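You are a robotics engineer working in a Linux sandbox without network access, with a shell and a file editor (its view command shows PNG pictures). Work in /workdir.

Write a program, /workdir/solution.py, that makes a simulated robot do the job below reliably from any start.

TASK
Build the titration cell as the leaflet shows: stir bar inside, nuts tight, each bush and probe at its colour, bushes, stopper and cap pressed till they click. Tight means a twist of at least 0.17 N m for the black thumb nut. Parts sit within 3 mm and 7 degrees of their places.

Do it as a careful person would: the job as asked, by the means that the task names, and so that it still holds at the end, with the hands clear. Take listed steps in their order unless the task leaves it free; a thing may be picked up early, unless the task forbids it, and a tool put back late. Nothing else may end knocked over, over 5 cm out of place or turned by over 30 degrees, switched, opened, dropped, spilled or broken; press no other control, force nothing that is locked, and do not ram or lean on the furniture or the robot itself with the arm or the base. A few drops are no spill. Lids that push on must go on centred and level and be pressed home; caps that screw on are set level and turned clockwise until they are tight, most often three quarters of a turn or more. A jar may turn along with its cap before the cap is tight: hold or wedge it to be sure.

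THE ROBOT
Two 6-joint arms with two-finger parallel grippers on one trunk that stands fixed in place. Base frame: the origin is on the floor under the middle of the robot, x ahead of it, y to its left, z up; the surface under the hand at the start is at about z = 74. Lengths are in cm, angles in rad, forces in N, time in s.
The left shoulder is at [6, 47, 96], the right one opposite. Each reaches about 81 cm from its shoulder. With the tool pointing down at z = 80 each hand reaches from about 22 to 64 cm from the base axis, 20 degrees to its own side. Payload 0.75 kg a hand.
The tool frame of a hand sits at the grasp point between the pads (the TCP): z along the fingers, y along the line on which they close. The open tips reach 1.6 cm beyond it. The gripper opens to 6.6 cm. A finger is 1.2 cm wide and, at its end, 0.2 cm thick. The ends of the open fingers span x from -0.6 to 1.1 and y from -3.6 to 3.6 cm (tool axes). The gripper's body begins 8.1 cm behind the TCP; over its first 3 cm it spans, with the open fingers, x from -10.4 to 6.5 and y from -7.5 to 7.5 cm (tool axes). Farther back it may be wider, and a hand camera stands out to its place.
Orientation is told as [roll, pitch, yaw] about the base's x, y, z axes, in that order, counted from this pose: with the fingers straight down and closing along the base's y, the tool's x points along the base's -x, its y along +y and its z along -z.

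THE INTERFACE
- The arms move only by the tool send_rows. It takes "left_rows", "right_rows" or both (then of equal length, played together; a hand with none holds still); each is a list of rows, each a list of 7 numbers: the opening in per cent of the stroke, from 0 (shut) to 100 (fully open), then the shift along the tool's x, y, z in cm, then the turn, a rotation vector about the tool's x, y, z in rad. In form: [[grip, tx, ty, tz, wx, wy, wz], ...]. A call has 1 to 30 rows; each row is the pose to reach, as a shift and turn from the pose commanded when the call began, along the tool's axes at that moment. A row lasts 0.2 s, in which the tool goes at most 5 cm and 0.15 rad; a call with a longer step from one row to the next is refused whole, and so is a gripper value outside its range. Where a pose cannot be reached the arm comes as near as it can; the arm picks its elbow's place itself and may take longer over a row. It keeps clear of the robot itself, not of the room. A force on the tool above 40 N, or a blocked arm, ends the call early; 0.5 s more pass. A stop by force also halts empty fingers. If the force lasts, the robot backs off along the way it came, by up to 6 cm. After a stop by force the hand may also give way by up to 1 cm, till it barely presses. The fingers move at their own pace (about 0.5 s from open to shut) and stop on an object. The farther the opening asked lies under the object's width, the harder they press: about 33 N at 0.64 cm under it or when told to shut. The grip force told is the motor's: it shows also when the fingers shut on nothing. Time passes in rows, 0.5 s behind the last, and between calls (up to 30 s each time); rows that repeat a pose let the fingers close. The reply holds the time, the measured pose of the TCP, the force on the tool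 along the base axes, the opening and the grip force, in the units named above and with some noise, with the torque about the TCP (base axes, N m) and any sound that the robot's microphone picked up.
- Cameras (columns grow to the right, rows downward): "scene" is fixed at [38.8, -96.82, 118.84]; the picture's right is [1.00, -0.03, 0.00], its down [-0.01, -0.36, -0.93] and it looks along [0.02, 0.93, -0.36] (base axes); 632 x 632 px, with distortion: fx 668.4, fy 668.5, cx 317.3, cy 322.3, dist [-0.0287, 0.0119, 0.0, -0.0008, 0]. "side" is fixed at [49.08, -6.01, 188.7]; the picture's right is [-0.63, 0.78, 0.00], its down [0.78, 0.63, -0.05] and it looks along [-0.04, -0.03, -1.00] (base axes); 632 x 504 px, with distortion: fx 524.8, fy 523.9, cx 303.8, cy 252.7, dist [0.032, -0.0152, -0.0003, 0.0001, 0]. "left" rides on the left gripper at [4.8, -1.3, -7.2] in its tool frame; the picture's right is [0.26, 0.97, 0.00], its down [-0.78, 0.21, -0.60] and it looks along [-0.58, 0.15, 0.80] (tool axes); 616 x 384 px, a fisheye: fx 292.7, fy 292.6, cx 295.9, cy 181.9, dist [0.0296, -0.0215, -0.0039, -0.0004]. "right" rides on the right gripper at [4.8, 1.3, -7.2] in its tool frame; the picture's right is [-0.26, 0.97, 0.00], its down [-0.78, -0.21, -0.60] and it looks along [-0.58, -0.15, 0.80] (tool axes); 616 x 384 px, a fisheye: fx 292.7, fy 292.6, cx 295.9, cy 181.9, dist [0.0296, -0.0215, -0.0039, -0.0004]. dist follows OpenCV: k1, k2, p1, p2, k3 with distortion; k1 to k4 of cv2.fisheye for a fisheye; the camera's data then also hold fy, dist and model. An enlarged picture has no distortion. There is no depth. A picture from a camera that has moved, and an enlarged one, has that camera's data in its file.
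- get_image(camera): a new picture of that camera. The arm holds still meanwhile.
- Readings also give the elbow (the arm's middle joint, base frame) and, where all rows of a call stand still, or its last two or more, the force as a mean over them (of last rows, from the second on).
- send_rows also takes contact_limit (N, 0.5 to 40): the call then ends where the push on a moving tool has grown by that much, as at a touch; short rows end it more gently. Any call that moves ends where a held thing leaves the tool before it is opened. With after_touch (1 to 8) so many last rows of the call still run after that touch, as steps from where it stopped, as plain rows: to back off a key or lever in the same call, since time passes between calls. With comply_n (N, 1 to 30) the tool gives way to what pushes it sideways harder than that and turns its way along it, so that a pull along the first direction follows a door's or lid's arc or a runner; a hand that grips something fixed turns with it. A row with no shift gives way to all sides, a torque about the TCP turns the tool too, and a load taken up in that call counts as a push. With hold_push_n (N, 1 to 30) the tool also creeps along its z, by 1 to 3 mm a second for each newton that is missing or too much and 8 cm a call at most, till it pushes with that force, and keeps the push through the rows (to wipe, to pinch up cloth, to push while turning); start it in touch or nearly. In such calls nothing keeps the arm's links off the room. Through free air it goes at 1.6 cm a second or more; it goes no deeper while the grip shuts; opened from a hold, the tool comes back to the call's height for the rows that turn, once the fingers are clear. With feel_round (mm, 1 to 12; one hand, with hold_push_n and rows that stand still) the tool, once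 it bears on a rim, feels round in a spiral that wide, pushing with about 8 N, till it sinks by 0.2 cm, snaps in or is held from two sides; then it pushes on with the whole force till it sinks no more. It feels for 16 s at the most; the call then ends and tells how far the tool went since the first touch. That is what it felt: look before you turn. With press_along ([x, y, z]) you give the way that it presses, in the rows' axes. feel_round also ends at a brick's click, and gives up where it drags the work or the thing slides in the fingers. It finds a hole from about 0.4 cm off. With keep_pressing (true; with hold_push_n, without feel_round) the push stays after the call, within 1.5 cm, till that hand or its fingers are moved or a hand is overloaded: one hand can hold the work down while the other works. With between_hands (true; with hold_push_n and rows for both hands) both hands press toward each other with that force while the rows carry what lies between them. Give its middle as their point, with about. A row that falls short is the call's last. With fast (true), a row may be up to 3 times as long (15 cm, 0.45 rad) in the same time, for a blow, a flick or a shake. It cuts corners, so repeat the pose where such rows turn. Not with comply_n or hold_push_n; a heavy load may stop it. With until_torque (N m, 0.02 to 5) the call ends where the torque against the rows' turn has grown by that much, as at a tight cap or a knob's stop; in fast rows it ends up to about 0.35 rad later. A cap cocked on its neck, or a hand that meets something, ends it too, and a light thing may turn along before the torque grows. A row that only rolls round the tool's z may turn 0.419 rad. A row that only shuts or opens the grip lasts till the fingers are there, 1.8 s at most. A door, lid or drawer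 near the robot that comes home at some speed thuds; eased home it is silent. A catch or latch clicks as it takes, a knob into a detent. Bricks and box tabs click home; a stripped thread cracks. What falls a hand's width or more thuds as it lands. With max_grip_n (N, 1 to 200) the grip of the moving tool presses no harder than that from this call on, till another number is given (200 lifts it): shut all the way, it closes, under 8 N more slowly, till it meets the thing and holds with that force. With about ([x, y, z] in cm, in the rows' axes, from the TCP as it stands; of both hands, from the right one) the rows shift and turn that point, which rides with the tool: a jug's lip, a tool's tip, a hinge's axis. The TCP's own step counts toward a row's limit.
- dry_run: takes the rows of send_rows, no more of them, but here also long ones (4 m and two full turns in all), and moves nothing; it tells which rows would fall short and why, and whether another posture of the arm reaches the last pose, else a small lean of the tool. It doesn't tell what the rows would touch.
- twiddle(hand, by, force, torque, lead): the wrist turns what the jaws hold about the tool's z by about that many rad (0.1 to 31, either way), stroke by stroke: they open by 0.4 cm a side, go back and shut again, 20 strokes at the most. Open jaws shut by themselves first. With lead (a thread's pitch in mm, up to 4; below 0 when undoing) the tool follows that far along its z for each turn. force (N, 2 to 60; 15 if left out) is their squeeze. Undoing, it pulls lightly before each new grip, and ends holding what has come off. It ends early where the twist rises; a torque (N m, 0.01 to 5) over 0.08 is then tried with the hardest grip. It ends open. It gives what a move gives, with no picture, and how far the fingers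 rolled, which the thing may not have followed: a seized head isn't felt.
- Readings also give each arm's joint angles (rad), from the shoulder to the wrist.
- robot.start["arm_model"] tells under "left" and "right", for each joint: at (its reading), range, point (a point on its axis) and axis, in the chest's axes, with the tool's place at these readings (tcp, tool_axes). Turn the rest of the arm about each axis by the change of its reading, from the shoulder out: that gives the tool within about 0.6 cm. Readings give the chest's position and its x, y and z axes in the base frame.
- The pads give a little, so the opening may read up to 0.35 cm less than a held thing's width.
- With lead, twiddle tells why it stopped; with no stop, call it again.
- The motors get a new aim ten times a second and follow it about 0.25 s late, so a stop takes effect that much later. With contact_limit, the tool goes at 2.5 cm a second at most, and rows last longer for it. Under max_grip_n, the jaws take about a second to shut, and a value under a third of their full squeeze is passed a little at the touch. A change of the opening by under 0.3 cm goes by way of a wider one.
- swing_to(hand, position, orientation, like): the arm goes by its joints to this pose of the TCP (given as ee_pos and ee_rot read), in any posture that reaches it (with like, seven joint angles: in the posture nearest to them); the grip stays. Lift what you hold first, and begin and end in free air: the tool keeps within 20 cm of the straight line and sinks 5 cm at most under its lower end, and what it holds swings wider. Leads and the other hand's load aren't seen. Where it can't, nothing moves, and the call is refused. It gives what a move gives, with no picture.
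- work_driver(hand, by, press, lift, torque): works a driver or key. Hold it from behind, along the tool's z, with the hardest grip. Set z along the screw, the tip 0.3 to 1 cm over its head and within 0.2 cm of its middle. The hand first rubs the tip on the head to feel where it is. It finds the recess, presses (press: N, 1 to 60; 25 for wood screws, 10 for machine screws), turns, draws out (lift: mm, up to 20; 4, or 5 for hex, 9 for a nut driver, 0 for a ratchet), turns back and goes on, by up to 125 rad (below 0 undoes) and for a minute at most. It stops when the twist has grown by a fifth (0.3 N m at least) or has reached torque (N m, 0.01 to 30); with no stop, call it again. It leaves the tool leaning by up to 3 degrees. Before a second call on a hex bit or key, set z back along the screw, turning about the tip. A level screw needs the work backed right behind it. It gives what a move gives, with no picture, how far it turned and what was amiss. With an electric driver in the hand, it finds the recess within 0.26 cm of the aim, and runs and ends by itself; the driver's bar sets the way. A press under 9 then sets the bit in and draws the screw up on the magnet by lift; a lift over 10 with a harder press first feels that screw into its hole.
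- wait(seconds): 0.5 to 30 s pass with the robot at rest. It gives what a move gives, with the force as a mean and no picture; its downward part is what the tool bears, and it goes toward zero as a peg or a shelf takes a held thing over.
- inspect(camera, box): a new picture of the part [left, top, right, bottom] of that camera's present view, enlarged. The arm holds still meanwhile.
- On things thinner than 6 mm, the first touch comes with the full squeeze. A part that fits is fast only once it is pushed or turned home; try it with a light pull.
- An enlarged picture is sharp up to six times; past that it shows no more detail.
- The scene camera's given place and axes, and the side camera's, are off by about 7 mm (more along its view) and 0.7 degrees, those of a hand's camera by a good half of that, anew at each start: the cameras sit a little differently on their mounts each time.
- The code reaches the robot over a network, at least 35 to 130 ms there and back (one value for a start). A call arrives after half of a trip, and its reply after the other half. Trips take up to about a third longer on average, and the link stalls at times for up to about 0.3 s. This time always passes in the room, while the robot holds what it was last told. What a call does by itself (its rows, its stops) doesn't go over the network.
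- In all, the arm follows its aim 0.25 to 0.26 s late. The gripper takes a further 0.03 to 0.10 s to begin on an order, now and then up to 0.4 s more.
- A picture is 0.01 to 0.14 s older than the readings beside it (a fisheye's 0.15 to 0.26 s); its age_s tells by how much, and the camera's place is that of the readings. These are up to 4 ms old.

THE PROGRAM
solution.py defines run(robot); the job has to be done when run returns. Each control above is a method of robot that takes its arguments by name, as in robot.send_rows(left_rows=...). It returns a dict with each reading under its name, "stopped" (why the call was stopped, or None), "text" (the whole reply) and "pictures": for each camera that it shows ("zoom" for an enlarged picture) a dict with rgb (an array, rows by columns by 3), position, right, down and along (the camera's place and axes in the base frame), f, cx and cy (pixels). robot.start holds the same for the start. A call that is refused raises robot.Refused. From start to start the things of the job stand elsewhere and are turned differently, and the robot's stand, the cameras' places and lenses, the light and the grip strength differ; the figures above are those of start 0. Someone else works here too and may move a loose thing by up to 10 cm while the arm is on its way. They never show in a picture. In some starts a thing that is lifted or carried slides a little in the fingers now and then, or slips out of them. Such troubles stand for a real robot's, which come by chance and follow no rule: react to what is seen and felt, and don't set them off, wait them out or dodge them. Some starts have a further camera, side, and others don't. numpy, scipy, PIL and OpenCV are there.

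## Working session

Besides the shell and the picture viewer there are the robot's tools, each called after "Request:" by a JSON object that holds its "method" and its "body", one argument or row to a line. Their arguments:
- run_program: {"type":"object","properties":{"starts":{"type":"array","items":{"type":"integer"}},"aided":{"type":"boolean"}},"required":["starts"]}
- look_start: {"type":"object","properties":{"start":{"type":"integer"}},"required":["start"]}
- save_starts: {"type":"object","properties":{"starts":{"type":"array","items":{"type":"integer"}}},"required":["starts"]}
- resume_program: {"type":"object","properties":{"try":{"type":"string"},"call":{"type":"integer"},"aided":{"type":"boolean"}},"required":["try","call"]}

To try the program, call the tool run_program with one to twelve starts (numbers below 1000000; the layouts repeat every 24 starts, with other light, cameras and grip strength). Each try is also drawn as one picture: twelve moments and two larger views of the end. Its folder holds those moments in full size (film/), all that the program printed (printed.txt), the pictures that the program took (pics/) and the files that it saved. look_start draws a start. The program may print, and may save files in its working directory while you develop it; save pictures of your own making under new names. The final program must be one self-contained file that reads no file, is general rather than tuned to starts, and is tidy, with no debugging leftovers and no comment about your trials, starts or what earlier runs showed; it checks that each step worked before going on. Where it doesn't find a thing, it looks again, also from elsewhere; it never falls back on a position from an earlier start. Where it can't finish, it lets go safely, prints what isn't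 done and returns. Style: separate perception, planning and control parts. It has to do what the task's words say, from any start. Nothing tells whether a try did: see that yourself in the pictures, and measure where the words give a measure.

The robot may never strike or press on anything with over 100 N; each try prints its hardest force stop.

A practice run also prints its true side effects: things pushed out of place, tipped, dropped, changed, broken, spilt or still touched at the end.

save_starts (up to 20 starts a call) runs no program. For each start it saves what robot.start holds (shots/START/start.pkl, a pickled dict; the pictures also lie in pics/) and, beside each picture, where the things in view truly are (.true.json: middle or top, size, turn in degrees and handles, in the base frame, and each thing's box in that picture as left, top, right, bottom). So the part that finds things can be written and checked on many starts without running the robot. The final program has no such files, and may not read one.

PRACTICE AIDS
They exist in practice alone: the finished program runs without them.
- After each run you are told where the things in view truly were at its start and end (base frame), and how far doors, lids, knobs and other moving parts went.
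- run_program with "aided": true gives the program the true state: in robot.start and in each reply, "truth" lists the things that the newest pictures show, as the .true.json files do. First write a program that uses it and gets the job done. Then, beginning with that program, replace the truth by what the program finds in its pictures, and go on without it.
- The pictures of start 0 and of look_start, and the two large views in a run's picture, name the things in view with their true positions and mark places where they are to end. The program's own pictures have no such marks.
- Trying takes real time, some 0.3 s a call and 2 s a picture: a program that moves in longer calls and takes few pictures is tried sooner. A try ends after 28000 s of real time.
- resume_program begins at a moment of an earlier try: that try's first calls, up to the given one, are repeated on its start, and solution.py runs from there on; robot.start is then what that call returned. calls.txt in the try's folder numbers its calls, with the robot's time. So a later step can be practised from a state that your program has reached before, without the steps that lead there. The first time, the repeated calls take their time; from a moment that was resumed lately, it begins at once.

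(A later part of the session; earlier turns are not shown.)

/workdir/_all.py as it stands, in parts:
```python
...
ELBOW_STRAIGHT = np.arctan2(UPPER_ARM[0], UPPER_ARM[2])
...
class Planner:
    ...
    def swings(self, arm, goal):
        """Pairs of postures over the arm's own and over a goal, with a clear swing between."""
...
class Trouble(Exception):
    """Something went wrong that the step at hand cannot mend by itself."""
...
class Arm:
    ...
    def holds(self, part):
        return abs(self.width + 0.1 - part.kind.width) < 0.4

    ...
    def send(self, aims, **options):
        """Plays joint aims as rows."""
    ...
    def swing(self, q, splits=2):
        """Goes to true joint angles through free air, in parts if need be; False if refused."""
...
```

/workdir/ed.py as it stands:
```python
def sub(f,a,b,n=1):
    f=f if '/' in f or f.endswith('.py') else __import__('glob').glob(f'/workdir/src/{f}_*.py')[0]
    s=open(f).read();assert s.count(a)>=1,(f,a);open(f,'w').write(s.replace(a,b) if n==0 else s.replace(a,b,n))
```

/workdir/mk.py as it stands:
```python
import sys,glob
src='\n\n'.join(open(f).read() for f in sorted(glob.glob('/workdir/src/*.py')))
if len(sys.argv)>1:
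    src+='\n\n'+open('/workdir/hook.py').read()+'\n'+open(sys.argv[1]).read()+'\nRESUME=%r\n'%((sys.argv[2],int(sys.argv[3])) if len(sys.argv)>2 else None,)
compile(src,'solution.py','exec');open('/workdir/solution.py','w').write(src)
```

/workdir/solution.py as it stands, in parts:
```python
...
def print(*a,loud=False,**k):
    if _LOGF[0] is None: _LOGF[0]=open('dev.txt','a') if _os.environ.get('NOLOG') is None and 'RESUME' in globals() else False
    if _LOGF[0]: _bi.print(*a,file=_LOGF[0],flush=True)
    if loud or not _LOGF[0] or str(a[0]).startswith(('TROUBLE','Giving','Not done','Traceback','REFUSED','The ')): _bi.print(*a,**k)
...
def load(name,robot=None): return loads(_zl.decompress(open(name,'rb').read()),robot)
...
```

```bash
cd /workdir; cat src/f_planning.py src/c_linkage.py
```

```text
# ======================================================================================
# Planning: where to look from, how to hold a part and which way to carry it
# ======================================================================================

# Heights over the table at which the hand may travel, each with the gap that it must keep there.
TRAVEL_LEVELS = [*((level, 2.5) for level in (4, 7, 10, 13, 15.5, 18, 20.5, 24)), (28, 1.0)]
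HOVER = 3.5                 # how far over a part on the table the hand waits
PICK_PLAY, NARROW_PLAY, RELEASE_PLAY = 1.8, 1.1, 0.8    # how much wider than a part the fingers open
LEG_COST = 2.7
STROKE_STEP = 0.12         # rad between the tool poses that turn a nut
SPINS = rot_z(np.arange(24) * np.pi / 12)


def gap_between(moving, fixed, most):
    return min(most, *(a.gap_to(b, most) for a in moving for b in fixed))


def clearance(moving, fixed, most):
    """The least gap between two lists of bodies, or of the first above the table."""
    return min(gap_between(moving, fixed, most), *(body.bottom - TABLE for body in moving))


def excess(value, limit):
    return np.maximum(value - limit, 0.0)


def pinch(lean, heading, at, floor):
    """The tool pose with the pads over a point and the fingertips just at a floor."""
    R = leaning(lean, heading)
    lowest = (at_height(FINGER_TIP, FINGERTIP[2]) @ R[2]).min()
    return Pose([*(at - R @ PAD)[:2], floor - lowest], R)


@lru_cache(maxsize=None)
def grasps(kind):
    """Tool poses in a part's frame; spinning them about its axis gives all the ways to hold it."""
    leans, (low, high) = np.radians([0, 10, 20, 28, 35, 42, 48, 54, 62, 70]), kind.band
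    floors = [] if kind is BAR else np.arange(low, max(high - 1.2, low + 0.1), 0.7)
    found = [pinch(lean, 0.0, ORIGIN, floor) for lean in leans for floor in floors]
    if "lying" in kind.rests:
        rest = kind.rests["lying"]
        found += [rest.inverse() @ pinch(lean, heading, rest(kind.mark), 0.15)
                  for lean in leans[:7] for heading in (0.0, np.pi)]
    if "overturned" in kind.rests:
        floor = kind.length - high + 0.3
        found += [kind.rests["overturned"].inverse() @ pinch(lean, 0.0, ORIGIN, floor)
                  for lean in leans[2:8]]
    return found


def strain(q):
    """How ill postures suit fine work: near a limit, stretched, or with the wrist in line."""
    bend = q[..., 2] - ELBOW_STRAIGHT
    cost = ((excess(0.9, bend) / 0.25) ** 2 + 3.0 * excess(0.35, np.abs(q[..., 4]))
            + 0.2 * q[..., 3] ** 2 + 0.1 * q[..., 5] ** 2)
    feasible = (bend > 0.3) & ((q > JOINT_LOW + 0.12) & (q < JOINT_HIGH - 0.12)).all(-1)
    return np.where(feasible, cost, np.inf)


class Place:
    """A pose of a part, with the cost of each way to hold it there: by arm, grasp and spin.

    The part comes or goes straight up by rise. Costs grow as ways are checked for room.
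    """

    def __init__(self, planner, part, pose, rise, is_last=False, extra=0.0):
        self.planner, self.part, self.pose, self.rise = planner, part, pose, rise
        self.is_last, self.plays = is_last, {}
        ways = grasps(part.kind)
        self.R = pose.R @ SPINS @ np.array([way.R for way in ways])[:, None]
        self.p = pose(np.einsum("sij,gj->gsi", SPINS, [way.p for way in ways]))
        self.cost = np.full((len(planner.arms), *self.p.shape[:2]), np.inf)
        level = (np.abs(self.R[..., 2, 1]) < 0.1) & (self.R[..., 2, 2] < -0.25)
        p, R = self.p[level], self.R[level]
        hand = planner.hand_cost(p, R) + extra
        for cost, arm in zip(self.cost, planner.arms):
            low = arm.linkage.solve(p, R)
            high = arm.linkage.solve(p + UP * rise, R, low)
            flips = np.where(low[:, 4] * high[:, 4] > 0, (low[:, 3] - high[:, 3]) ** 2, np.inf)
            cost[level] = hand + flips + (strain(low) + strain(high)) / 2

    def tool(self, way):
        return Pose(self.p[way[1:]], self.R[way[1:]])

    def crowding(self, way, play):
        """What the things nearby cost a way, with the fingers wider than the part by a play."""
        arm, part = self.planner.arms[way[0]], self.part
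        fixed, gaps = self.planner.obstacles(arm, part, idle=True), []
        for height in (0.0, *np.linspace(0.35, self.rise, 7)):
            tool = self.tool(way).raised(height)
            fingers, *rest = arm.linkage.bodies(arm.linkage.solve(tool.p, tool.R),
                                                part.kind.width + play, arm.side)
            near, far = clearance([fingers], fixed, 0.5), clearance(rest, [*fixed, part.at(self.pose)], 2.5)
            if near < 0.05 or far < 0.6:
                return np.inf
            gaps.append((near, far))
        near, far = np.min(gaps[1:], 0)
        risk = 4.0 * (0.5 - near) if self.is_last else 10.0 * (0.5 - near) + 30.0 * excess(0.3, near)
        return risk + 0.6 * (2.5 - far) - 0.2

    def check(self, way):
        """Chooses the fingers' play for a way and adds its crowding; True if done before."""
        if way in self.plays:
            return True
        play = RELEASE_PLAY if self.is_last else PICK_PLAY
        cost = self.crowding(way, play)
        if cost > 1.0 and not self.is_last:
            cost, play = min((cost, play), (self.crowding(way, NARROW_PLAY) + 1.0, NARROW_PLAY))
        self.cost[way] += cost
        self.plays[way] = play
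        return False


class Leg:
    """The cheapest way to carry a part from one place to another in one hold."""

    def __init__(self, start, end):
        self.start, self.end = start, end
        sides = start.part.kind.sides or len(SPINS)
        a, b = (place.cost.reshape(*place.cost.shape[:2], sides, -1) for place in (start, end))
        total = a.min(2) + b.min(2)
        arm, grasp, turn = map(int, np.unravel_index(total.argmin(), total.shape))
        self.ways = [(arm, grasp, int(side[arm, grasp, :, turn].argmin()) * total.shape[2] + turn)
                     for side in (a, b)]
        self.cost, self.arm = total[arm, grasp, turn] + LEG_COST, start.planner.arms[arm]

    def check(self):
        return self.start.check(self.ways[0]) and self.end.check(self.ways[1])

    @property
    def pick(self):
        return self.start.tool(self.ways[0])

    @property
    def opening(self):
        return self.start.part.kind.width + self.start.plays[self.ways[0]]

    @property
    def hold(self):
        """The part's pose in the tool's frame."""
        return self.pick.inverse() @ self.start.pose

    @property
    def goal(self):
        """The part's pose at the end."""
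        return self.end.tool(self.ways[1]) @ self.hold


def ranked(routes):
    """The legs of the open ones among some routes, each a list of places, the cheapest first."""
    heap = [(0.0, k) for k in range(len(routes))]
    while heap:
        known, k = heapq.heappop(heap)
        legs = [Leg(a, b) for a, b in zip(routes[k], routes[k][1:])]
        cost = sum(leg.cost for leg in legs)
        if cost < np.inf:
            if cost <= known + 1e-9 and all(leg.check() for leg in legs):
                yield legs
            else:
                heapq.heappush(heap, (cost, k))


def cheapest(routes):
    return next(ranked(routes), [])


class Planner:
    """Chooses postures and ways for the arms from what is known of the world."""

    def __init__(self, arms, world):
        self.arms, self.world = arms, world

    def viewing(self, arm, target, distance, slant, lean, swerve=0.0):
        """Joint angles from which the camera sees a target, slanting from straight down."""
        heading = bearing(target - arm.linkage.shoulder) + swerve
        R = leaning(lean, heading)
        eye = target - distance * leaning(slant, heading)[:, 2]
        tool = arm.linkage.within_reach(Pose(eye - R @ arm.mount.p, R))
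        return arm.linkage.solve(tool.p, tool.R)

    def watching(self, arm):
        """The posture in which an idle arm looks on."""
        return self.viewing(arm, self.world.cell.pose.p + UP * 12.0, 35.0, 1.15, 0.95)

    def aside(self, arm):
        """A posture on the arm's own side, out of the other one's way."""
        return self.viewing(arm, np.array([36.0, 0.8 * arm.linkage.shoulder[1], TABLE]), 38.0, 0.35, 0.1)

    def overview(self, arm):
        """A posture from which the middle of the table shows."""
        return self.viewing(arm, np.array([50.0, 0.0, TABLE]), 48.0, 0.7, 0.6)

    def tour(self, arm):
        """Postures from which to see the cell from all round, and the arm's half of the table."""
        cell, side = self.world.cell.pose.p, np.sign(arm.linkage.shoulder[1])
        near = [(34, 0.8, 0.5, 0.0), (27, 0.55, 0.25, 0.55), (27, 0.95, 0.7, 0.55),
                (24, 0.95, 0.7, 0.0), (27, 0.95, 0.7, -0.55), (27, 0.55, 0.25, -0.55)]
        far = [(6, 27), (-12, 31), (-12, 12)]
        return ([self.viewing(arm, cell + UP * 6.0, distance, slant, lean, swerve * side)
                 for distance, slant, lean, swerve in near]
                + [self.viewing(arm, cell + [x, y * side, 0], 33.0, 0.35, 0.1) for x, y in far])

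    def round_trip(self, arm, place):
        """Postures from which to see what lies around a place on the table."""
        return [self.viewing(arm, place, distance, slant, slant - 0.3, swerve)
                for distance, slant, swerve in ((30, 0.3, 0.0), (29, 0.6, 0.6), (29, 0.6, -0.6))]

    def haunts(self, part):
        """The places on the table round which to look for a part, the likeliest first."""
        places = list(self.world.cell.pose.p + at_height(
            [[-12, 22], [3, 22], [-15, -3], [-12, -27], [5, -27]], 0.0))
        if part.last_seen is None:
            return places
        places.sort(key=lambda place: flat_distance(place, part.last_seen))
        return [np.array([*part.last_seen[:2], TABLE]), *places]

    def in_order(self, parts):
        """The parts of a step, with the seats farthest from the rack's arm first."""
        shoulder = self.arms[1].linkage.shoulder
        return sorted(parts, key=lambda part: -flat_distance(part.home.p, shoulder))

    def obstacles(self, arm, load=None, idle=False):
        """What an arm must keep clear of; with idle, the other arm is taken to be looking on."""
        other = arm.other
        bodies = other.linkage.bodies(self.watching(other), STROKE, other.side) if idle else other.bodies()
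        return [body for body in (*self.world.bodies, *bodies, BENCH) if body is not load]

    def hand_cost(self, p, R):
        """What tool poses cost for their lean, for lying low and for nearing the leaflet."""
        corners = p[:, None] + np.einsum("nij,cj->nci", R, PALM.hull.corners)
        height = corners[..., 2] - TABLE
        limit = np.maximum(self.world.cell.pose.p[0] + LEAFLET, p[:, :1] + 1.0)
        behind = (corners[..., 0] - 0.3 * height - limit).max(1)
        cost = (1.5 * (np.arccos(np.minimum(-R[:, 2, 2], 1.0)) - 0.5) ** 2 + 0.3 * excess(3.0, height.min(1))
                + excess(behind, 0.0))
        return np.where((height.min(1) > 0.6) & (behind < 3.0), cost, np.inf)

    def goals(self, part):
        """The places that count as a part's own: for the bar, any low over the vessel's floor."""
        if part.kind is not BAR:
            return [Place(self, part, part.home, part.kind.entry + 1.2, is_last=True)]
        goals = []
        for arm, ahead, slope, fall in itertools.product(self.arms, (0.8, 1.5, 2.2), (0.0, 0.35, 0.7),
                                                         np.arange(0.3, 4.5, 0.6)):
            heading = rot_z(bearing(part.home.p - arm.linkage.shoulder))
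            pose = Pose(part.home.p, heading) @ Pose([ahead, 0, 0], rot_y(np.pi / 2 + slope)) @ Pose(-BAR.mark)
            pose = pose.raised(part.home.p[2] + fall - part.at(pose).bottom)
            goals.append(Place(self, part, pose, POST_TOP - VESSEL_FLOOR, is_last=True,
                               extra=fall + slope + 0.3 * ahead))
        return goals

    def relays(self, part, rests):
        """Free places on the table where a part may be set down and taken anew, by spot."""
        kind, ground = part.kind, self.world.ground
        others = np.vstack([body.pose(body.shape.skin[::4]) for body in self.world.bodies
                            if body is not part]) * [1, 1, 0] + UP * (TABLE + 0.5)
        room, spots = (1.5 if kind is LID else 3.5), []
        for at in [part.pose.p[:2], *(ground.middle[:2] + grid(span(20, 5), span(45, 5)))]:
            near = others[np.linalg.norm(others[:, :2] - at, axis=1) < kind.shape.hull.radius * 2 + room]
            poses = [Pose([*at, TABLE], rot_z(yaw + part.pose.yaw)) @ kind.rests[rest] for rest in rests
                     for yaw in np.arange(12 if kind.sides == 1 or rest == "lying" else 1) * np.pi / 6]
            spots.append([Place(self, part, pose, HOVER) for pose in poses
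                          if ground.distance(pose(kind.shape.hull.corners)).max() < 1.0
                          and kind.shape.hull.distance(pose.inverse()(near)).min(initial=room) >= room])
        return spots

    def route(self, part):
        """The legs by which a part gets to its own place."""
        kind = part.kind
        racked = "racked" in kind.rests and part.pose.tilt < 0.5
        start = Place(self, part, part.pose, kind.entry + 0.8 if racked else HOVER)
        for tool in part.tried:
            start.cost[:, (start.R * tool.R).sum((-1, -2)) > 2.85] += 3.0
        goals = self.goals(part)
        routes = [[start, goal] for goal in goals]
        legs = cheapest(routes)
        if racked or legs and legs[0].cost < 2 * LEG_COST - 0.5:
            return legs
        goals = [legs[0].end for legs in itertools.islice(ranked([[goal] * 2 for goal in goals]), 12)]
        upright = kind.stands and part.pose.tilt < 2.0
        spots = self.relays(part, ["upright" if upright else "lying"])
        legs = cheapest(routes + [[start, relay, goal] for spot in spots for relay in spot for goal in goals])
        if legs:
            return legs
        spots = self.relays(part, [rest for rest in kind.rests if rest in ("upright", "lying")])
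        return cheapest([[start, first, second, goal] for spot in spots for goal in goals[:1]
                         for first, second in itertools.permutations(spot, 2)])

    def arc(self, arm, nut, lean, limit):
        """The tool poses, clockwise, in which an arm can hold a nut with a lean, up to a cost."""
        at, tools = nut.home.p, []
        ahead = bearing(at - arm.linkage.shoulder)
        for sense in (1, -1):
            tools.reverse()
            q = arm.linkage.solve(at, leaning(lean, ahead))
            for turn in np.arange(sense < 0, 14) * STROKE_STEP * sense:
                tool = pinch(lean, ahead + turn, at, at[2] + NUT.band[0])
                before, q = q, arm.linkage.solve(tool.p + UP * 0.6, tool.R, q)
                if (strain(q) + self.hand_cost(tool.p[None], tool.R[None])[0] > limit
                        or abs(q[4]) < 0.25 or turn and np.abs(q - before).max() > 0.3):
                    break
                tools.append(tool)
        return tools

    def stroke(self, nut):
        """The arm that can turn a nut farthest in one go, and its tool poses for that."""
        for limit in (1.3, 2.5, 4.0, 7.0):
            arcs = [(np.cos(lean), arm, self.arc(arm, nut, lean, limit))
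                    for arm in self.arms for lean in np.radians(np.arange(5, 56, 5))]
            _, arm, tools = max(arcs, key=lambda arc: arc[0] * len(arc[2]))
            if len(tools) > 8:
                break
        return arm, tools

    def swings(self, arm, goal):
        """Pairs of postures over the arm's own and over a goal, with a clear swing between."""
        def moving(q):
            bodies = arm.linkage.bodies(q, max(arm.width, arm.opening), arm.side)
            return bodies + ([arm.load.at(bodies[0].pose @ arm.hold)] if arm.load else [])

        def lifted(q, level):
            height = max(0.0, TABLE + level - min(body.bottom for body in moving(q)))
            tool = arm.linkage.within_reach(arm.linkage.tool(q).raised(height))
            return arm.linkage.solve(tool.p, tool.R, q) if height else q

        def passes_other(a, b, gap):
            return all(gap_between(moving(q), other, 1.0) > gap for q in arm.linkage.straight_way(a, b))

        fixed, other = self.obstacles(arm, arm.load), arm.other.bodies()
        least = gap_between(moving(arm.q), other, 0.6) - 0.1
        for level, gap in TRAVEL_LEVELS:
            a, b = lifted(arm.q, level), lifted(goal, level)
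            way = np.linspace(a, b, int(np.abs(b - a) @ [25, 25, 15, 5, 5, 3]) + 3)
            if (all(clearance(moving(q), fixed, gap) >= gap for q in way)
                    and passes_other(arm.q, a, least) and passes_other(b, goal, 0.5)):
                yield a, b
# ======================================================================================
# Kinematics of an arm
# ======================================================================================

UPPER_ARM = np.array([5.955, 0.0, 30.0])
LOWER_ARM, HAND_LENGTH, LONGEST_REACH = 30.0, 19.975, 59.9
JOINT_LOW = np.array([-3.05, -1.815, 0.035, -3.05, -1.83, -3.05])
JOINT_HIGH = np.array([3.05, 1.222, 3.107, 3.05, 2.2, 3.05])
ELBOW_STRAIGHT = np.arctan2(UPPER_ARM[0], UPPER_ARM[2])
HAND_DOWN = np.diag([-1.0, 1.0, -1.0])


def leaning(lean, heading=0.0):
    """Tool axes with the fingers leaning toward a heading and the camera behind them."""
    return rot_z(heading) @ rot_y(-lean) @ HAND_DOWN


class Linkage:
    """Waist, shoulder, elbow, forearm roll, wrist pitch and wrist roll."""

    TURNS = (rot_z, rot_y, rot_y, rot_z, rot_y, rot_z)
    AXES = (2, 1, 1, 2, 1, 2)
    LINKS = (ORIGIN, ORIGIN, UPPER_ARM, UP * LOWER_ARM, ORIGIN, ORIGIN)
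    MASSES = ((1, UPPER_ARM / 2, 0.8), (2, UP * LOWER_ARM / 2, 0.6), (5, (-0.5, 0.0, 6.5), 0.9))

    def __init__(self, shoulder):
        self.shoulder = shoulder

    def frames(self, q):
        frames = [Pose(self.shoulder)]
        for angle, link, turn in zip(q, self.LINKS, self.TURNS):
            frames.append(Pose(frames[-1](link), frames[-1].R @ turn(angle)))
        return frames[1:]

    def tool(self, q):
        return self.frames(q)[-1] @ Pose(UP * HAND_LENGTH)

    def jacobian(self, q, point):
        """How a point on the tool shifts and how the tool turns, for each joint."""
        frames = self.frames(q)
        axes = np.array([frame.R[:, k] for frame, k in zip(frames, self.AXES)])
        return np.vstack([np.cross(axes, point - [frame.p for frame in frames]).T, axes.T])

    def weight_torques(self, q):
        """The torque of the arm's own weight about each joint, in N m."""
        frames = self.frames(q)
        return sum(-0.0981 * mass * self.jacobian(q, frames[link](at))[2] * (np.arange(6) <= link)
                   for link, at, mass in self.MASSES)

    def solve(self, p, R, near=np.zeros(6)):
        """Joint angles for a tool pose or a stack of them; out of reach, the arm is straight."""
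        wrist = p - R[..., 2] * HAND_LENGTH - self.shoulder
        upper = np.linalg.norm(UPPER_ARM)
        bend = np.arccos(np.clip(((wrist ** 2).sum(-1) - upper ** 2 - LOWER_ARM ** 2)
                                 / (2 * upper * LOWER_ARM), -1, 1))
        waist = np.arctan2(wrist[..., 1], wrist[..., 0])
        dip = (np.arctan2(np.hypot(wrist[..., 0], wrist[..., 1]), wrist[..., 2])
               - np.arctan2(LOWER_ARM * np.sin(bend), upper + LOWER_ARM * np.cos(bend)))
        M = (rot_z(waist) @ rot_y(dip + bend)).swapaxes(-1, -2) @ R
        roll, spin = np.arctan2(M[..., 1, 2], M[..., 0, 2]), np.arctan2(M[..., 2, 1], -M[..., 2, 0])
        pitch = np.arccos(np.clip(M[..., 2, 2], -1, 1))
        arm = [waist, dip - ELBOW_STRAIGHT, bend + ELBOW_STRAIGHT]
        plain = np.stack([*arm, roll, pitch, spin], -1)
        flipped = np.stack([*arm, wrap(roll + np.pi), -pitch, wrap(spin + np.pi)], -1)
        nearer = np.abs(plain - near).sum(-1) <= np.abs(flipped - near).sum(-1)
        return np.where(nearer[..., None], plain, flipped)

    def within_reach(self, tool):
        """The tool pose, drawn toward the shoulder as far as it takes to reach it."""
        wrist = tool.p - tool.axis * HAND_LENGTH - self.shoulder
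        return tool.shifted(-unit(wrist) * max(0.0, np.linalg.norm(wrist) - LONGEST_REACH))

    def approach(self, start, goal, point, tolerance, ease):
        """Joint angles near start that bring the tool near goal, by weighted least squares.

        tolerance is the error allowed in the place of a point (tool axes) and in the tool's
        turn, along the base axes; ease is how far each joint may move for as much.
        """
        q, tolerance, ease = start, np.asarray(tolerance), np.broadcast_to(ease, 6)
        for _ in range(4):
            at = self.tool(q) @ Pose(point)
            rows = np.vstack([self.jacobian(q, at.p) / tolerance[:, None], np.diag(1 / ease)])
            misses = np.r_[at.twist_to(goal @ Pose(point)) / tolerance, (start - q) / ease]
            q = q + np.linalg.lstsq(rows, misses, rcond=None)[0]
            q = np.clip(q, JOINT_LOW, JOINT_HIGH)
        return q

    def straight_way(self, a, b):
        """Postures between two, with the tool on a straight line and the wrist never flipping."""
        start, end = self.tool(a), self.tool(b)
        shares = np.linspace(0, 1, int(np.linalg.norm(end.p - start.p) / 2.0 + np.abs(b - a).max() / 0.2) + 2)
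        return [self.approach(a + share * (b - a), start.toward(end, share), ORIGIN, spread(0.02, 0.05), 0.1)
                for share in shares[1:]]

    def bodies(self, q, width, side):
        """The fingers, the palm and the forearm."""
        tool = self.tool(q)
        return [Body(f"{side} fingers", finger_shape(round(width, 1)), tool),
                Body(f"{side} palm", PALM, tool), Body(f"{side} forearm", FOREARM, self.frames(q)[2])]
```

```bash
cd /workdir; export OMP_NUM_THREADS=1; cat > t80.py <<'E'
import pickle,sys,numpy as np
np.set_printoptions(precision=3,suppress=True,linewidth=200)
from dev import *
import solution as S, __main__
class U(pickle.Unpickler):
    def find_class(s,m,n):
        try: return super().find_class(m,n)
        except Exception: return getattr(S,n)
L=U(open(f'runs/{sys.argv[1]}/log.pkl','rb')).load()
for e in L[int(sys.argv[2]):int(sys.argv[3])]:
    if 'refused' in e: print('REF',e);continue
    r=e['r']
    print(e['n'],e['name'],e['where'][-4:],{k:(np.round(v[:2],3).tolist() if 'rows' in k else v) for k,v in e['kw'].items() if 'rows' in k or k=='hand'}, r.get('left_joint angles'),r.get('right_joint angles'))
E
python3 t80.py 032_start32 0 32; cat dev.py | head -30
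```

```text
1 get_image ['explore', 'find_cell', 'take_scene', '__call__'] {} None None
2 swing_to ['travel', 'cross', 'swing', '__call__'] {'hand': 'right'} [1.148, 0.967, 0.0, 0.199, 0.005, 1.997, 1.143] [0.639, -0.546, 0.0, 2.573, 0.365, 0.18, -0.407]
3 send_rows ['cross', 'track', 'send', '__call__'] {'right_rows': [[100.0, -0.741, 0.02, -0.091, -0.002, -0.011, -0.001], [100.0, -0.741, 0.02, -0.091, -0.002, -0.011, -0.001]]} [1.148, 0.967, 0.0, 0.201, 0.005, 1.997, 1.143] [0.648, -0.55, 0.0, 2.571, 0.344, 0.18, -0.386]
4 swing_to ['travel', 'cross', 'swing', '__call__'] {'hand': 'left'} [0.908, 1.028, 0.0, 0.035, 0.017, 1.915, -0.002] [0.648, -0.55, 0.0, 2.569, 0.361, 0.18, -0.401]
5 send_rows ['cross', 'track', 'send', '__call__'] {'left_rows': [[100.0, -3.623, 0.052, 0.455, 0.004, 0.12, -0.004], [100.0, -4.973, 0.086, 0.48, 0.004, 0.24, -0.01]]} [0.908, 1.007, 0.0, 0.035, 0.01, 1.951, -0.012] [0.646, -0.552, 0.0, 2.567, 0.361, 0.182, -0.401]
6 get_image ['explore', 'look_from', 'take', '__call__'] {} None None
7 swing_to ['travel', 'cross', 'swing', '__call__'] {'hand': 'left'} [1.025, 1.098, 0.0, 0.031, -0.152, 1.794, 0.59] [0.646, -0.552, 0.0, 2.567, 0.361, 0.182, -0.401]
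8 send_rows ['cross', 'track', 'send', '__call__'] {'left_rows': [[100.0, -0.346, -0.107, -1.215, 0.002, 0.012, -0.002], [100.0, -0.202, -0.111, -0.814, -0.002, 0.018, -0.002]]} [1.026, 1.096, 0.0, 0.037, -0.152, 1.792, 0.599] [0.646, -0.552, 0.0, 2.567, 0.361, 0.182, -0.401]
9 get_image ['explore', 'look_from', 'take', '__call__'] {} None None
10 swing_to ['travel', 'cross', 'swing', '__call__'] {'hand': 'left'} [1.197, 1.169, 0.0, 0.035, -0.499, 1.705, 0.757] [0.646, -0.552, 0.0, 2.566, 0.361, 0.182, -0.401]
11 send_rows ['cross', 'track', 'send', '__call__'] {'left_rows': [[100.0, -3.237, -1.451, 0.576, -0.109, 0.029, -0.013], [100.0, -4.294, -2.157, 0.368, -0.185, 0.102, -0.02]]} [1.204, 1.166, 0.0, 0.035, -0.524, 1.726, 0.764] [0.646, -0.552, 0.0, 2.566, 0.361, 0.182, -0.401]
12 get_image ['explore', 'look_from', 'take', '__call__'] {} None None
13 swing_to ['travel', 'cross', 'swing', '__call__'] {'hand': 'left'} [0.941, 1.176, 0.0, 0.033, -0.024, 1.634, 0.061] [0.646, -0.552, 0.0, 2.566, 0.361, 0.182, -0.401]
14 send_rows ['cross', 'track', 'send', '__call__'] {'left_rows': [[100.0, -3.601, -0.5, 1.962, 0.008, 0.143, -0.008], [100.0, -5.082, -0.833, 2.177, -0.003, 0.285, -0.021]]} [0.935, 1.152, 0.0, 0.035, -0.012, 1.665, 0.042] [0.646, -0.553, 0.0, 2.564, 0.361, 0.182, -0.401]
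15 get_image ['explore', 'look_from', 'take', '__call__'] {} None None
16 swing_to ['travel', 'cross', 'swing', '__call__'] {'hand': 'left'} [0.639, 1.18, 0.0, 0.037, 0.508, 1.648, -0.784] [0.646, -0.553, 0.0, 2.564, 0.361, 0.183, -0.401]
17 send_rows ['cross', 'track', 'send', '__call__'] {'left_rows': [[100.0, -3.159, 1.694, 0.317, 0.118, 0.049, 0.01], [100.0, -2.701, 1.83, -0.601, 0.178, 0.162, 0.002]]} [0.637, 1.176, 0.0, 0.035, 0.529, 1.663, -0.796] [0.646, -0.553, 0.0, 2.564, 0.361, 0.183, -0.401]
18 get_image ['explore', 'look_from', 'take', '__call__'] {} None None
19 swing_to ['travel', 'cross', 'swing', '__call__'] {'hand': 'left'} [0.81, 1.14, 0.0, 0.031, 0.161, 1.784, -0.625] [0.646, -0.553, 0.0, 2.564, 0.361, 0.183, -0.401]
20 send_rows ['cross', 'track', 'send', '__call__'] {'left_rows': [[100.0, -0.074, 0.144, 0.232, 0.018, 0.022, 0.006], [100.0, -0.038, 0.072, 0.112, 0.014, 0.017, 0.008]]} [0.81, 1.105, 0.0, 0.037, 0.159, 1.794, -0.63] [0.646, -0.553, 0.0, 2.564, 0.361, 0.183, -0.401]
21 get_image ['explore', 'look_from', 'take', '__call__'] {} None None
22 swing_to ['travel', 'cross', 'swing', '__call__'] {'hand': 'left'} [0.552, 1.077, 0.0, 0.035, 0.014, 2.117, -0.07] [0.646, -0.553, 0.0, 2.564, 0.361, 0.183, -0.401]
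23 send_rows ['cross', 'track', 'send', '__call__'] {'left_rows': [[100.0, -3.057, -0.48, -0.477, 0.009, 0.108, 0.027], [100.0, -2.941, -1.019, -0.076, 0.018, 0.216, 0.057]]} [0.545, 1.07, 0.0, 0.035, 0.005, 2.162, -0.047] [0.646, -0.553, 0.0, 2.564, 0.361, 0.183, -0.401]
24 get_image ['explore', 'look_from', 'take', '__call__'] {} None None
25 swing_to ['travel', 'cross', 'swing', '__call__'] {'hand': 'left'} [0.545, 1.07, 0.0, 0.033, 0.005, 2.162, -0.047] [0.644, -0.553, 0.0, 2.564, 0.361, 0.183, -0.401]
REF {'n': 25, 'name': 'send_rows', 'refused': 'row 1 steps farther than a row can; nothing moved'}
26 wait ['run', 'persist', 'take_stock', '__call__'] {} [0.545, 1.068, 0.0, 0.031, 0.005, 2.162, -0.047] [0.644, -0.553, 0.0, 2.564, 0.363, 0.183, -0.401]
27 get_image ['explore', 'find_cell', 'take_scene', '__call__'] {} None None
28 swing_to ['travel', 'cross', 'swing', '__call__'] {'hand': 'left'} [0.908, 1.021, 0.0, 0.024, 0.014, 2.211, -0.021] [0.644, -0.553, 0.0, 2.564, 0.363, 0.183, -0.401]
29 send_rows ['cross', 'track', 'send', '__call__'] {'left_rows': [[100.0, -1.362, 0.022, 0.19, 0.003, 0.123, 0.003], [100.0, -1.992, 0.058, 0.032, 0.004, 0.246, 0.005]]} [0.908, 1.011, 0.0, 0.035, 0.016, 2.039, -0.023] [0.644, -0.555, 0.0, 2.564, 0.363, 0.183, -0.401]
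30 get_image ['explore', 'look_from', 'take', '__call__'] {} None None
31 swing_to ['travel', 'cross', 'swing', '__call__'] {'hand': 'left'} [1.025, 1.096, 0.0, 0.031, -0.154, 1.792, 0.586] [0.644, -0.555, 0.0, 2.564, 0.363, 0.183, -0.401]
import glob,json,pickle,sys,os
from PIL import Image
ns={}
_src=''.join(open(f).read()+'\n\n' for f in sorted(glob.glob('/workdir/src/*.py')))
open(f'/workdir/_all{os.getpid()}.tmp','w').write(_src+open('/workdir/hook.py').read());os.replace(f'/workdir/_all{os.getpid()}.tmp','/workdir/_all.py')
from _all import *
import _all
np.set_printoptions(precision=2,suppress=True,linewidth=220)
def pic(f):
    p=json.load(open(f.replace('.png','.json')));p['rgb']=np.array(Image.open(f).convert('RGB'));return p
def lv(f): return View(pic(f))
def draw(view,bodies,covers=(),k=2,slack=0.02,flip=False):
    im=cv2.resize(view.rgb.astype(np.uint8),None,fx=k,fy=k,interpolation=cv2.INTER_CUBIC)
    for b in bodies:
        e=Edges(view,b,covers)
        if not len(e): continue
        for p,w in zip(e.pixels,e.hits()):
            c=(0,255,0) if w else (255,0,255)
            q=(p+0.5)*k-0.5
            cv2.circle(im,(int(round(q[0]*16)),int(round(q[1]*16))),14,c,-1,cv2.LINE_AA,4)
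    return im[::-1,::-1].copy() if flip else im
def sheet(ims,out,cols=2,scale=1.0,labels=None):
    W=max(i.shape[1] for i in ims);H=max(i.shape[0] for i in ims);rows=(len(ims)+cols-1)//cols
    M=np.zeros((H*rows,W*cols,3),np.uint8)
    for k,im in enumerate(ims):
        M[k//cols*H:k//cols*H+im.shape[0],k%cols*W:k%cols*W+im.shape[1]]=im
        if labels: cv2.putText(M,str(labels[k]),(k%cols*W+5,k//cols*H+int(18/scale)),0,0.55/scale,(255,255,0),max(1,int(1.5/scale)))
    if scale!=1: M=cv2.resize(M,None,fx=scale,fy=scale,interpolation=cv2.INTER_AREA)
    Image.fromarray(M).save(out)
```

```bash
cd /workdir; export OMP_NUM_THREADS=1; cat > t81.py <<'E'
import pickle,sys,numpy as np
from dev import *
np.set_printoptions(precision=3,suppress=True,linewidth=200)
import solution as S, __main__
class U(pickle.Unpickler):
    def find_class(s,m,n):
        try: return super().find_class(m,n)
        except Exception: return getattr(S,n)
def log(run): return U(open(f'runs/{run}/log.pkl','rb')).load()
if __name__=='__main__':
  L=log(sys.argv[1])
  for e in L:
    if 'refused' in e or e['n'] not in map(int,sys.argv[2:]): continue
    print(e['n'],e['name'],{k:np.round(v,3).tolist() if k!='hand' and k!='camera' else v for k,v in e['kw'].items()});print(e['r']['text'])
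E
python3 t81.py 032_start32 2 4 5 22 25; head -5 runs/032_start32/calls.txt
```

```text
2 swing_to {'hand': 'right', 'position': [31.443, -26.45, 100.437], 'orientation': [-0.003, -0.967, 0.721], 'like': [0.641, -0.558, 0.0, 2.57, 0.372, 0.176, -0.413]}
time: 8.9
left_ee_pos: [28.53, -3.42, 99.98]
left_ee_rot: [0.017, 0.012, -0.007]
left_ft_force: [0.9, 0.0, -0.6]
left_wrist_torque: [0.14, -0.03, 0.01]
left_gripper_width: 6.61
left_gripper_force: 0.0
left_joint angles: [1.148, 0.967, 0.0, 0.199, 0.005, 1.997, 1.143]
left_elbow: [17.25, 21.33, 108.06]
right_ee_pos: [31.44, -26.51, 99.94]
right_ee_rot: [-0.002, -0.949, 0.719]
right_ft_force: [5.7, 4.7, 2.1]
right_wrist_torque: [-0.17, 0.18, 0.13]
right_gripper_width: 6.63
right_gripper_force: 0.2
right_joint angles: [0.639, -0.546, 0.0, 2.573, 0.365, 0.18, -0.407]
right_elbow: [-2.42, -53.51, 124.64]
chest position: [0.01, -0.01, 96.0]
chest axes: [[1.0, 0.0, 0.0], [0.0, 1.0, 0.0], [0.0, 0.0, 1.0]]
4 swing_to {'hand': 'left', 'position': [39.255, 4.051, 101.565], 'orientation': [-0.001, -0.54, -0.938], 'like': [0.905, 0.292, 0.0, 1.423, 0.023, 0.887, -0.043]}
time: 12.4
left_ee_pos: [41.58, 0.87, 101.3]
left_ee_rot: [-0.015, -0.166, -0.915]
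left_ft_force: [3.8, -5.3, -0.3]
left_wrist_torque: [-0.18, -0.22, 0.09]
left_gripper_width: 6.61
left_gripper_force: 0.0
left_joint angles: [0.908, 1.028, 0.0, 0.035, 0.017, 1.915, -0.002]
left_elbow: [23.6, 24.27, 106.54]
right_ee_pos: [31.3, -26.3, 100.13]
right_ee_rot: [0.0, -0.955, 0.724]
right_ft_force: [-0.2, 1.6, -4.7]
right_wrist_torque: [0.05, -0.22, -0.07]
right_gripper_width: 6.63
right_gripper_force: 0.1
right_joint angles: [0.648, -0.55, 0.0, 2.569, 0.361, 0.18, -0.401]
right_elbow: [-2.47, -53.46, 124.77]
chest position: [0.01, -0.01, 96.0]
chest axes: [[1.0, 0.0, 0.0], [0.0, 1.0, 0.0], [0.0, 0.0, 1.0]]
5 send_rows {'left_rows': [[100.0, -3.623, 0.052, 0.455, 0.004, 0.12, -0.004], [100.0, -4.973, 0.086, 0.48, 0.004, 0.24, -0.01], [100.0, -3.931, 0.083, 0.055, 0.002, 0.36, -0.017], [100.0, -3.503, 0.09, 0.032, 0.002, 0.367, -0.014], [100.0, -3.07, 0.096, 0.024, 0.001, 0.344, -0.012], [100.0, -2.637, 0.006, 0.022, 0.005, 0.305, -0.01], [100.0, -2.199, 0.011, 0.021, 0.004, 0.259, -0.008], [100.0, -1.76, 0.016, 0.02, 0.003, 0.209, -0.005], [100.0, -1.324, -0.068, 0.018, 0.006, 0.158, -0.005], [100.0, -0.883, -0.059, 0.014, 0.004, 0.106, -0.003], [100.0, -0.442, -0.049, 0.008, 0.002, 0.053, -0.001], [100.0, -0.001, -0.038, 0.001, 0.0, 0.0, 0.001], [100.0, -0.001, -0.038, 0.001, 0.0, 0.0, 0.001]]}
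time: 15.6
left_ee_pos: [41.14, 1.63, 102.42]
left_ee_rot: [-0.007, -0.15, -0.923]
left_ft_force: [8.1, -9.7, 8.2]
left_wrist_torque: [-0.26, -0.13, -0.08]
left_gripper_width: 6.61
left_gripper_force: 0.1
left_joint angles: [0.908, 1.007, 0.0, 0.035, 0.01, 1.951, -0.012]
left_elbow: [23.79, 24.5, 106.86]
right_ee_pos: [31.34, -26.28, 100.22]
right_ee_rot: [0.0, -0.956, 0.724]
right_ft_force: [-0.7, 2.4, -4.2]
right_wrist_torque: [0.04, -0.17, -0.04]
right_gripper_width: 6.63
right_gripper_force: 0.0
right_joint angles: [0.646, -0.552, 0.0, 2.567, 0.361, 0.182, -0.401]
right_elbow: [-2.47, -53.46, 124.77]
left joints allow a turn about the tool's z of: [2.967, -2.967]
chest position: [0.01, -0.01, 96.0]
chest axes: [[1.0, 0.0, 0.0], [0.0, 1.0, 0.0], [0.0, 0.0, 1.0]]
22 swing_to {'hand': 'left', 'position': [50.026, 21.158, 100.107], 'orientation': [0.005, -0.142, -0.555], 'like': [0.531, 0.442, 0.0, 1.152, -0.002, 1.406, -0.023]}
time: 39.3
left_ee_pos: [52.19, 18.31, 98.38]
left_ee_rot: [-0.018, 0.085, -0.628]
left_ft_force: [1.5, -1.8, -6.6]
left_wrist_torque: [-0.25, -0.16, -0.03]
left_gripper_width: 6.61
left_gripper_force: 0.0
left_joint angles: [0.552, 1.077, 0.0, 0.035, 0.014, 2.117, -0.07]
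left_elbow: [31.09, 31.55, 104.91]
right_ee_pos: [31.41, -26.25, 100.45]
right_ee_rot: [0.002, -0.962, 0.723]
right_ft_force: [0.2, 1.9, -1.7]
right_wrist_torque: [0.03, -0.05, -0.02]
right_gripper_width: 6.63
right_gripper_force: 0.0
right_joint angles: [0.646, -0.553, 0.0, 2.564, 0.361, 0.183, -0.401]
right_elbow: [-2.47, -53.46, 124.77]
chest position: [0.01, -0.01, 96.0]
chest axes: [[1.0, 0.0, 0.0], [0.0, 1.0, 0.0], [0.0, 0.0, 1.0]]
25 swing_to {'hand': 'left', 'position': [32.671, 25.586, 99.005], 'orientation': [0.0, -0.127, -0.711], 'like': [0.674, -0.109, 0.0, 1.938, 0.005, 1.186, -0.038]}
time: 43.8
left_ee_pos: [51.72, 19.25, 98.92]
left_ee_rot: [-0.01, 0.122, -0.594]
left_ft_force: [6.0, -3.6, -0.8]
left_wrist_torque: [-0.2, -0.17, -0.06]
left_gripper_width: 6.61
left_gripper_force: 0.1
left_joint angles: [0.545, 1.07, 0.0, 0.033, 0.005, 2.162, -0.047]
left_elbow: [31.01, 32.02, 105.21]
right_ee_pos: [31.41, -26.27, 100.49]
right_ee_rot: [0.002, -0.962, 0.723]
right_ft_force: [0.2, 0.6, 0.0]
right_wrist_torque: [0.01, -0.02, 0.01]
right_gripper_width: 6.63
right_gripper_force: 0.0
right_joint angles: [0.644, -0.553, 0.0, 2.564, 0.361, 0.183, -0.401]
right_elbow: [-2.63, -53.57, 124.77]
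chest position: [0.01, -0.01, 96.0]
chest axes: [[1.0, 0.0, 0.0], [0.0, 1.0, 0.0], [0.0, 0.0, 1.0]]
1 0.1 s get_image
2 8.9 s swing_to
3 9.9 s send_rows
4 12.4 s swing_to
5 15.6 s send_rows
```

```bash
cd /workdir; export OMP_NUM_THREADS=1; cat > t82.py <<'E'
from t81 import *
import re
seen={}
for f in sorted(glob.glob('shots/*/start.pkl')):
    s=pickle.load(open(f,'rb'));seen[int(f.split('/')[1])]=(s['left_ee_pos'],s['left_joint angles'][3],s['right_ee_pos'],s['right_joint angles'][3])
for d in sorted(glob.glob('runs/03[0-2]_start*')):
    L=log(d[5:]);n=int(d.split('start')[1])
    rs=[e['r'] for e in L if 'r' in e and 'left_joint angles' in e['r']]
    if n not in seen: seen[n]=(rs[0]['left_ee_pos'],rs[0]['left_joint angles'][3],None,None)
    # largest deviation between aim and reading
    print(d,'min elbow',min(r['left_joint angles'][3] for r in rs[3:]),min(r['right_joint angles'][3] for r in rs[3:]))
for n in sorted(seen): print(n,n%24,seen[n])
E
python3 t82.py
```

```text
runs/030_start0 min elbow 0.391 0.372
runs/030_start16 min elbow 0.492 0.48
runs/030_start17 min elbow 0.389 0.599
runs/030_start19 min elbow 0.497 0.489
runs/030_start2 min elbow 0.424 0.295
runs/030_start3 min elbow 0.449 0.747
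runs/030_start4 min elbow 0.482 0.382
runs/030_start5 min elbow 0.463 0.482
runs/031_start1 min elbow 0.475 0.454
runs/031_start15 min elbow 0.714 0.482
runs/031_start16 min elbow 0.494 0.59
runs/031_start18 min elbow 0.485 1.473
runs/031_start20 min elbow 0.487 0.487
runs/031_start21 min elbow 0.515 0.48
runs/031_start22 min elbow 0.972 0.496
runs/031_start23 min elbow 0.649 0.681
runs/031_start4 min elbow 0.487 0.466
runs/031_start5 min elbow 0.489 0.49
runs/032_start30 min elbow 0.489 0.749
runs/032_start31 min elbow 0.485 0.703
runs/032_start32 min elbow 0.024 2.564
runs/032_start33 min elbow 0.483 0.48
runs/032_start35 min elbow 0.475 0.771
runs/032_start36 min elbow 0.48 0.492
runs/032_start37 min elbow 0.501 0.468
runs/032_start38 min elbow 0.492 0.646
runs/032_start40 min elbow 0.475 0.663
runs/032_start41 min elbow 0.752 0.668
runs/032_start42 min elbow 0.49 0.73
runs/032_start46 min elbow 0.489 0.677
0 0 ([28.42, 4.85, 106.0], 0.918, [35.5, -21.99, 106.6], 1.422)
1 1 ([34.44, 7.44, 103.37], 0.963, [27.88, -75.96, 104.91], 1.571)
2 2 ([28.13, 6.34, 104.84], 1.075, [34.17, -23.99, 108.21], 1.466)
3 3 ([35.01, 3.88, 100.32], 0.819, [35.83, -21.31, 103.53], 1.492)
4 4 ([35.11, 2.8, 100.3], 0.714, [32.94, -25.73, 111.31], 1.431)
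5 5 ([28.05, 6.83, 107.87], 0.976, [30.19, -18.39, 107.24], 1.454)
6 6 ([35.12, 2.15, 100.28], 0.646, [36.06, -34.01, 111.53], 1.482)
7 7 ([34.46, 7.36, 100.34], 1.073, [38.72, -31.47, 103.03], 1.642)
8 8 ([28.71, -2.19, 100.3], 0.543, [30.78, -40.78, 105.98], 1.915)
9 9 ([28.17, 6.33, 104.9], 1.07, [38.49, -23.73, 100.52], 1.553)
10 10 ([34.96, 4.42, 100.37], 0.86, [33.36, -29.7, 107.46], 1.646)
11 11 ([28.77, 2.4, 103.85], 0.829, [28.24, -21.31, 112.79], 1.384)
12 12 ([32.83, 12.99, 100.43], 1.396, [30.83, -73.44, 104.93], 1.567)
13 13 ([33.33, 11.48, 100.43], 1.319, [28.47, -20.97, 111.29], 1.428)
14 14 ([28.72, -1.98, 100.3], 0.572, [28.68, -35.19, 113.58], 1.635)
15 15 ([27.37, 9.3, 106.5], 1.19, [33.78, -10.01, 100.44], 1.236)
16 16 ([35.26, 0.88, 100.44], 0.469, [37.15, -29.48, 105.84], 1.574)
17 17 ([28.77, -1.15, 100.34], 0.675, [31.9, -27.05, 111.58], 1.482)
18 18 ([28.68, -2.07, 100.32], 0.56, [30.14, -38.83, 112.84], 1.669)
19 19 ([28.79, -0.29, 103.4], 0.564, [31.66, -35.93, 113.13], 1.583)
20 20 ([28.73, 2.37, 104.97], 0.77, [36.37, -27.14, 110.14], 1.393)
21 21 ([28.19, 6.15, 107.31], 0.951, [28.9, -20.43, 111.22], 1.403)
22 22 ([33.32, 11.51, 100.45], 1.321, [31.19, -16.69, 111.16], 1.206)
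23 23 ([33.87, 9.71, 100.42], 1.22, [32.54, -13.62, 104.76], 1.29)
24 0 ([33.99, 9.39, 103.17], 1.103, [39.31, -31.39, 108.77], 1.426)
25 1 ([34.83, 4.83, 100.38], 0.897, [41.73, -32.83, 103.73], 1.529)
30 6 ([28.66, -1.86, 100.14], 0.592, None, None)
31 7 ([34.72, 6.02, 100.25], 0.988, None, None)
32 8 ([28.53, -3.42, 99.98], 0.199, None, None)
33 9 ([34.44, 7.5, 100.37], 1.079, None, None)
35 11 ([35.14, 2.56, 100.26], 0.693, None, None)
36 12 ([33.19, 11.89, 100.44], 1.339, None, None)
37 13 ([33.94, 9.59, 100.43], 1.206, None, None)
38 14 ([35.17, 1.33, 100.17], 0.541, None, None)
40 16 ([28.67, 3.11, 105.67], 0.789, None, None)
41 17 ([28.82, 1.49, 104.42], 0.714, None, None)
42 18 ([39.52, 46.98, 103.54], 1.733, None, None)
46 22 ([34.55, 7.01, 103.0], 0.949, None, None)
48 0 ([34.85, 5.01, 100.32], 0.909, [34.05, -24.25, 109.08], 1.443)
77 5 ([34.43, 7.6, 100.42], 1.089, [33.93, -24.39, 104.34], 1.614)
100 4 ([35.04, 3.5, 100.32], 0.784, [29.3, -19.77, 112.28], 1.325)
1001 17 ([28.68, 2.85, 107.18], 0.67, [32.66, -36.21, 111.63], 1.618)
5002 10 ([28.74, -1.46, 100.29], 0.641, [32.22, -34.11, 107.35], 1.758)
77777 17 ([34.85, 4.93, 103.36], 0.759, [29.89, -33.99, 108.0], 1.798)
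```

```bash
cd /workdir; export OMP_NUM_THREADS=1; python3 - <<'E'
from ed import sub
sub('g','''        if self.load and not self.holds(self.load):
            raise Trouble(f"the {self.load.name} has slipped")

''','''        if self.load and not self.holds(self.load):
            raise Trouble(f"the {self.load.name} has slipped")
        if self.is_stretched and aim[2] > ELBOW_STRAIGHT + 0.25:
            self.is_adrift = True
            raise Trouble(f"the {self.side} elbow does not bend")

    @property
    def is_stretched(self):
        return self.reading[2] < ELBOW_STRAIGHT + 0.06

''')
sub('g','''    def line_to(self, goal, pace, q=None):''','''    def flex(self):
        """Bends a straight elbow the right way: the wrist rises, and dips as it is drawn in."""
        self.swing(self.q)
        straight = self.aim + (ELBOW_STRAIGHT - self.aim[2]) * np.array([0, -0.5, 1, 0, -0.5, 0])
        self.send([straight + [0, -rise, bend, 0, -bend / 2, 0]
                   for rise, bend in ((0.3, 0.0), (0.2, 0.0), (0.3, 0.3), (0.5, 0.8), (0.5, 0.8))])

    def line_to(self, goal, pace, q=None):''')
sub('h','''        for rise, over in self.planner.swings(arm, goal):
''','''        if arm.is_stretched:
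            arm.flex()
        for rise, over in self.planner.swings(arm, goal):
''')
E
cat > x/flex.py <<'E'
def main(job):
    arm=job.arms[0]
    def show(tag): print(tag,arm.reading.round(3).tolist(),arm.aim.round(3).tolist(),loud=True)
    q0=arm.q.copy();goal=np.array([-0.905, 0.292, 1.423, -0.023, 0.887, 0.043])
    show('start');arm.flex();show('flexed');arm.swing(goal);show('swung')
    for elbow in (0.19,0.15,0.21,0.1,0.05):
        q=q0.copy();q[2]=ELBOW_STRAIGHT+0.001
        arm.swing(q);show('straight')
        # raise the wrist while drawing it in
        try: arm.send([arm.aim+[0,-0.1,0,0,0,0],arm.aim+[0,-0.35,0.2,0,0,0],arm.aim+[0,-0.45,0.4+elbow,0,0,0]])
        except Trouble as t: print(t,loud=True)
        show('stuck?')
        if arm.is_stretched:
            try: arm.flex()
            except Trouble as t: print(t,loud=True)
            show('flexed')
E
python3 mk.py x/flex.py; python3 lg.py 032_start40 | head -80
```

```text
## 032_start40
cell 0.83 [52.72 -9.97 74. ] match blue probe 1.08@62.8,-31.4,79.8 match yellow probe 1.04@58.5,-27.8,79.4 0.64@41.4,21.6,79.4 match green probe 1.15@64.1,-26.6,79.4 match red probe 1.09@57.3,-32.6,79.6 match orange probe 0.96@61.5,-36.3,81.3 0.35@36.2,-41.9,81.3 match lid 0.84@58.5,13.8,75.5 match left thumb nut 0.99@48.1,14.6,74.8 0.90@34.3,14.2,74.8 match right thumb nut 0.99@48.1,14.6,74.8 0.90@34.3,14.2,74.8 match blue bush 1.05@43.1,11.1,75.1 match orange bush 1.02@57.4,0.7,75.1 0.59@38.9,-41.0,75.1 match green bush 0.94@51.8,-41.8,75.1 match red bush 0.99@48.6,-29.7,75.1 match yellow bush 1.06@44.3,20.0,75.1 match cap 1.09@38.9,-41.0,74.6 1.00@58.1,0.6,74.7 match stopper 0.95@35.0,-9.9,75.5 match stir bar 0.98@38.4,5.1,74.4 [59] | sb R35 finding stir bar [ 53.22 -10.71] match stir bar 0.81@53.2,-10.6,78.3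 [95] | l L54 R! R! [125] | ltn L48 at z0.61 T0 [154] | rtn R35 at z0.60 T0 [192] height 0.6 height 0.61 friction right [0.09 0.03 0. 0.01 0.06 0. ] tw 8@-33 16@-40 10@-45 1@-45 16@-46 33@-52 85.7 tw 7@-52 23@-53 17@-58 27@-60 22@-61 26@-61 85.7 tw 0@-61 10@-61 6@-61 33@-62 22@-63 26@-63 85.7 tw 20@-63 10@-63 9@-63 35@-63 85.7 [423] height 0.02 friction right [0. 0. 0.02 0. 0. 0.05] tw 12@3 13@-4 8@-11 12@-17 10@-25 12@-31 85.8 tw 15@-32 17@-38 12@-44 12@-51 14@-57 15@-64 85.8 tw 13@-64 16@-68 13@-74 16@-80 28@-86 17@-92 85.8 tw 13@-93 17@-96 21@-103 22@-109 24@-115 15@-122 85.8 tw 14@-122 22@-125 24@-131 23@-138 28@-144 25@-150 85.8 tw 18@-150 28@-153 25@-160 30@-166 30@-173 85.8 [503] | ob L48 STOP 511 send_rows stopped in row 4 (left hand): F 40 N (the readings !! stopped in row 4 (left hand): F 40 N  | ob L42+R28 R! R! R! | ob R28 S [558] | bb R42 S [594] | gb R20 S [618] | yb L20+R28 | yb R28 S [669] | rb R20 S [694] | s R20 S [718] | op R28 [748] | bp R35 [775] | gp R28 [804] | yp R28 [832] | rp R28 [859] | c R42 pop, snap@878 S [884] end 887 t=1889 02:12:05
```

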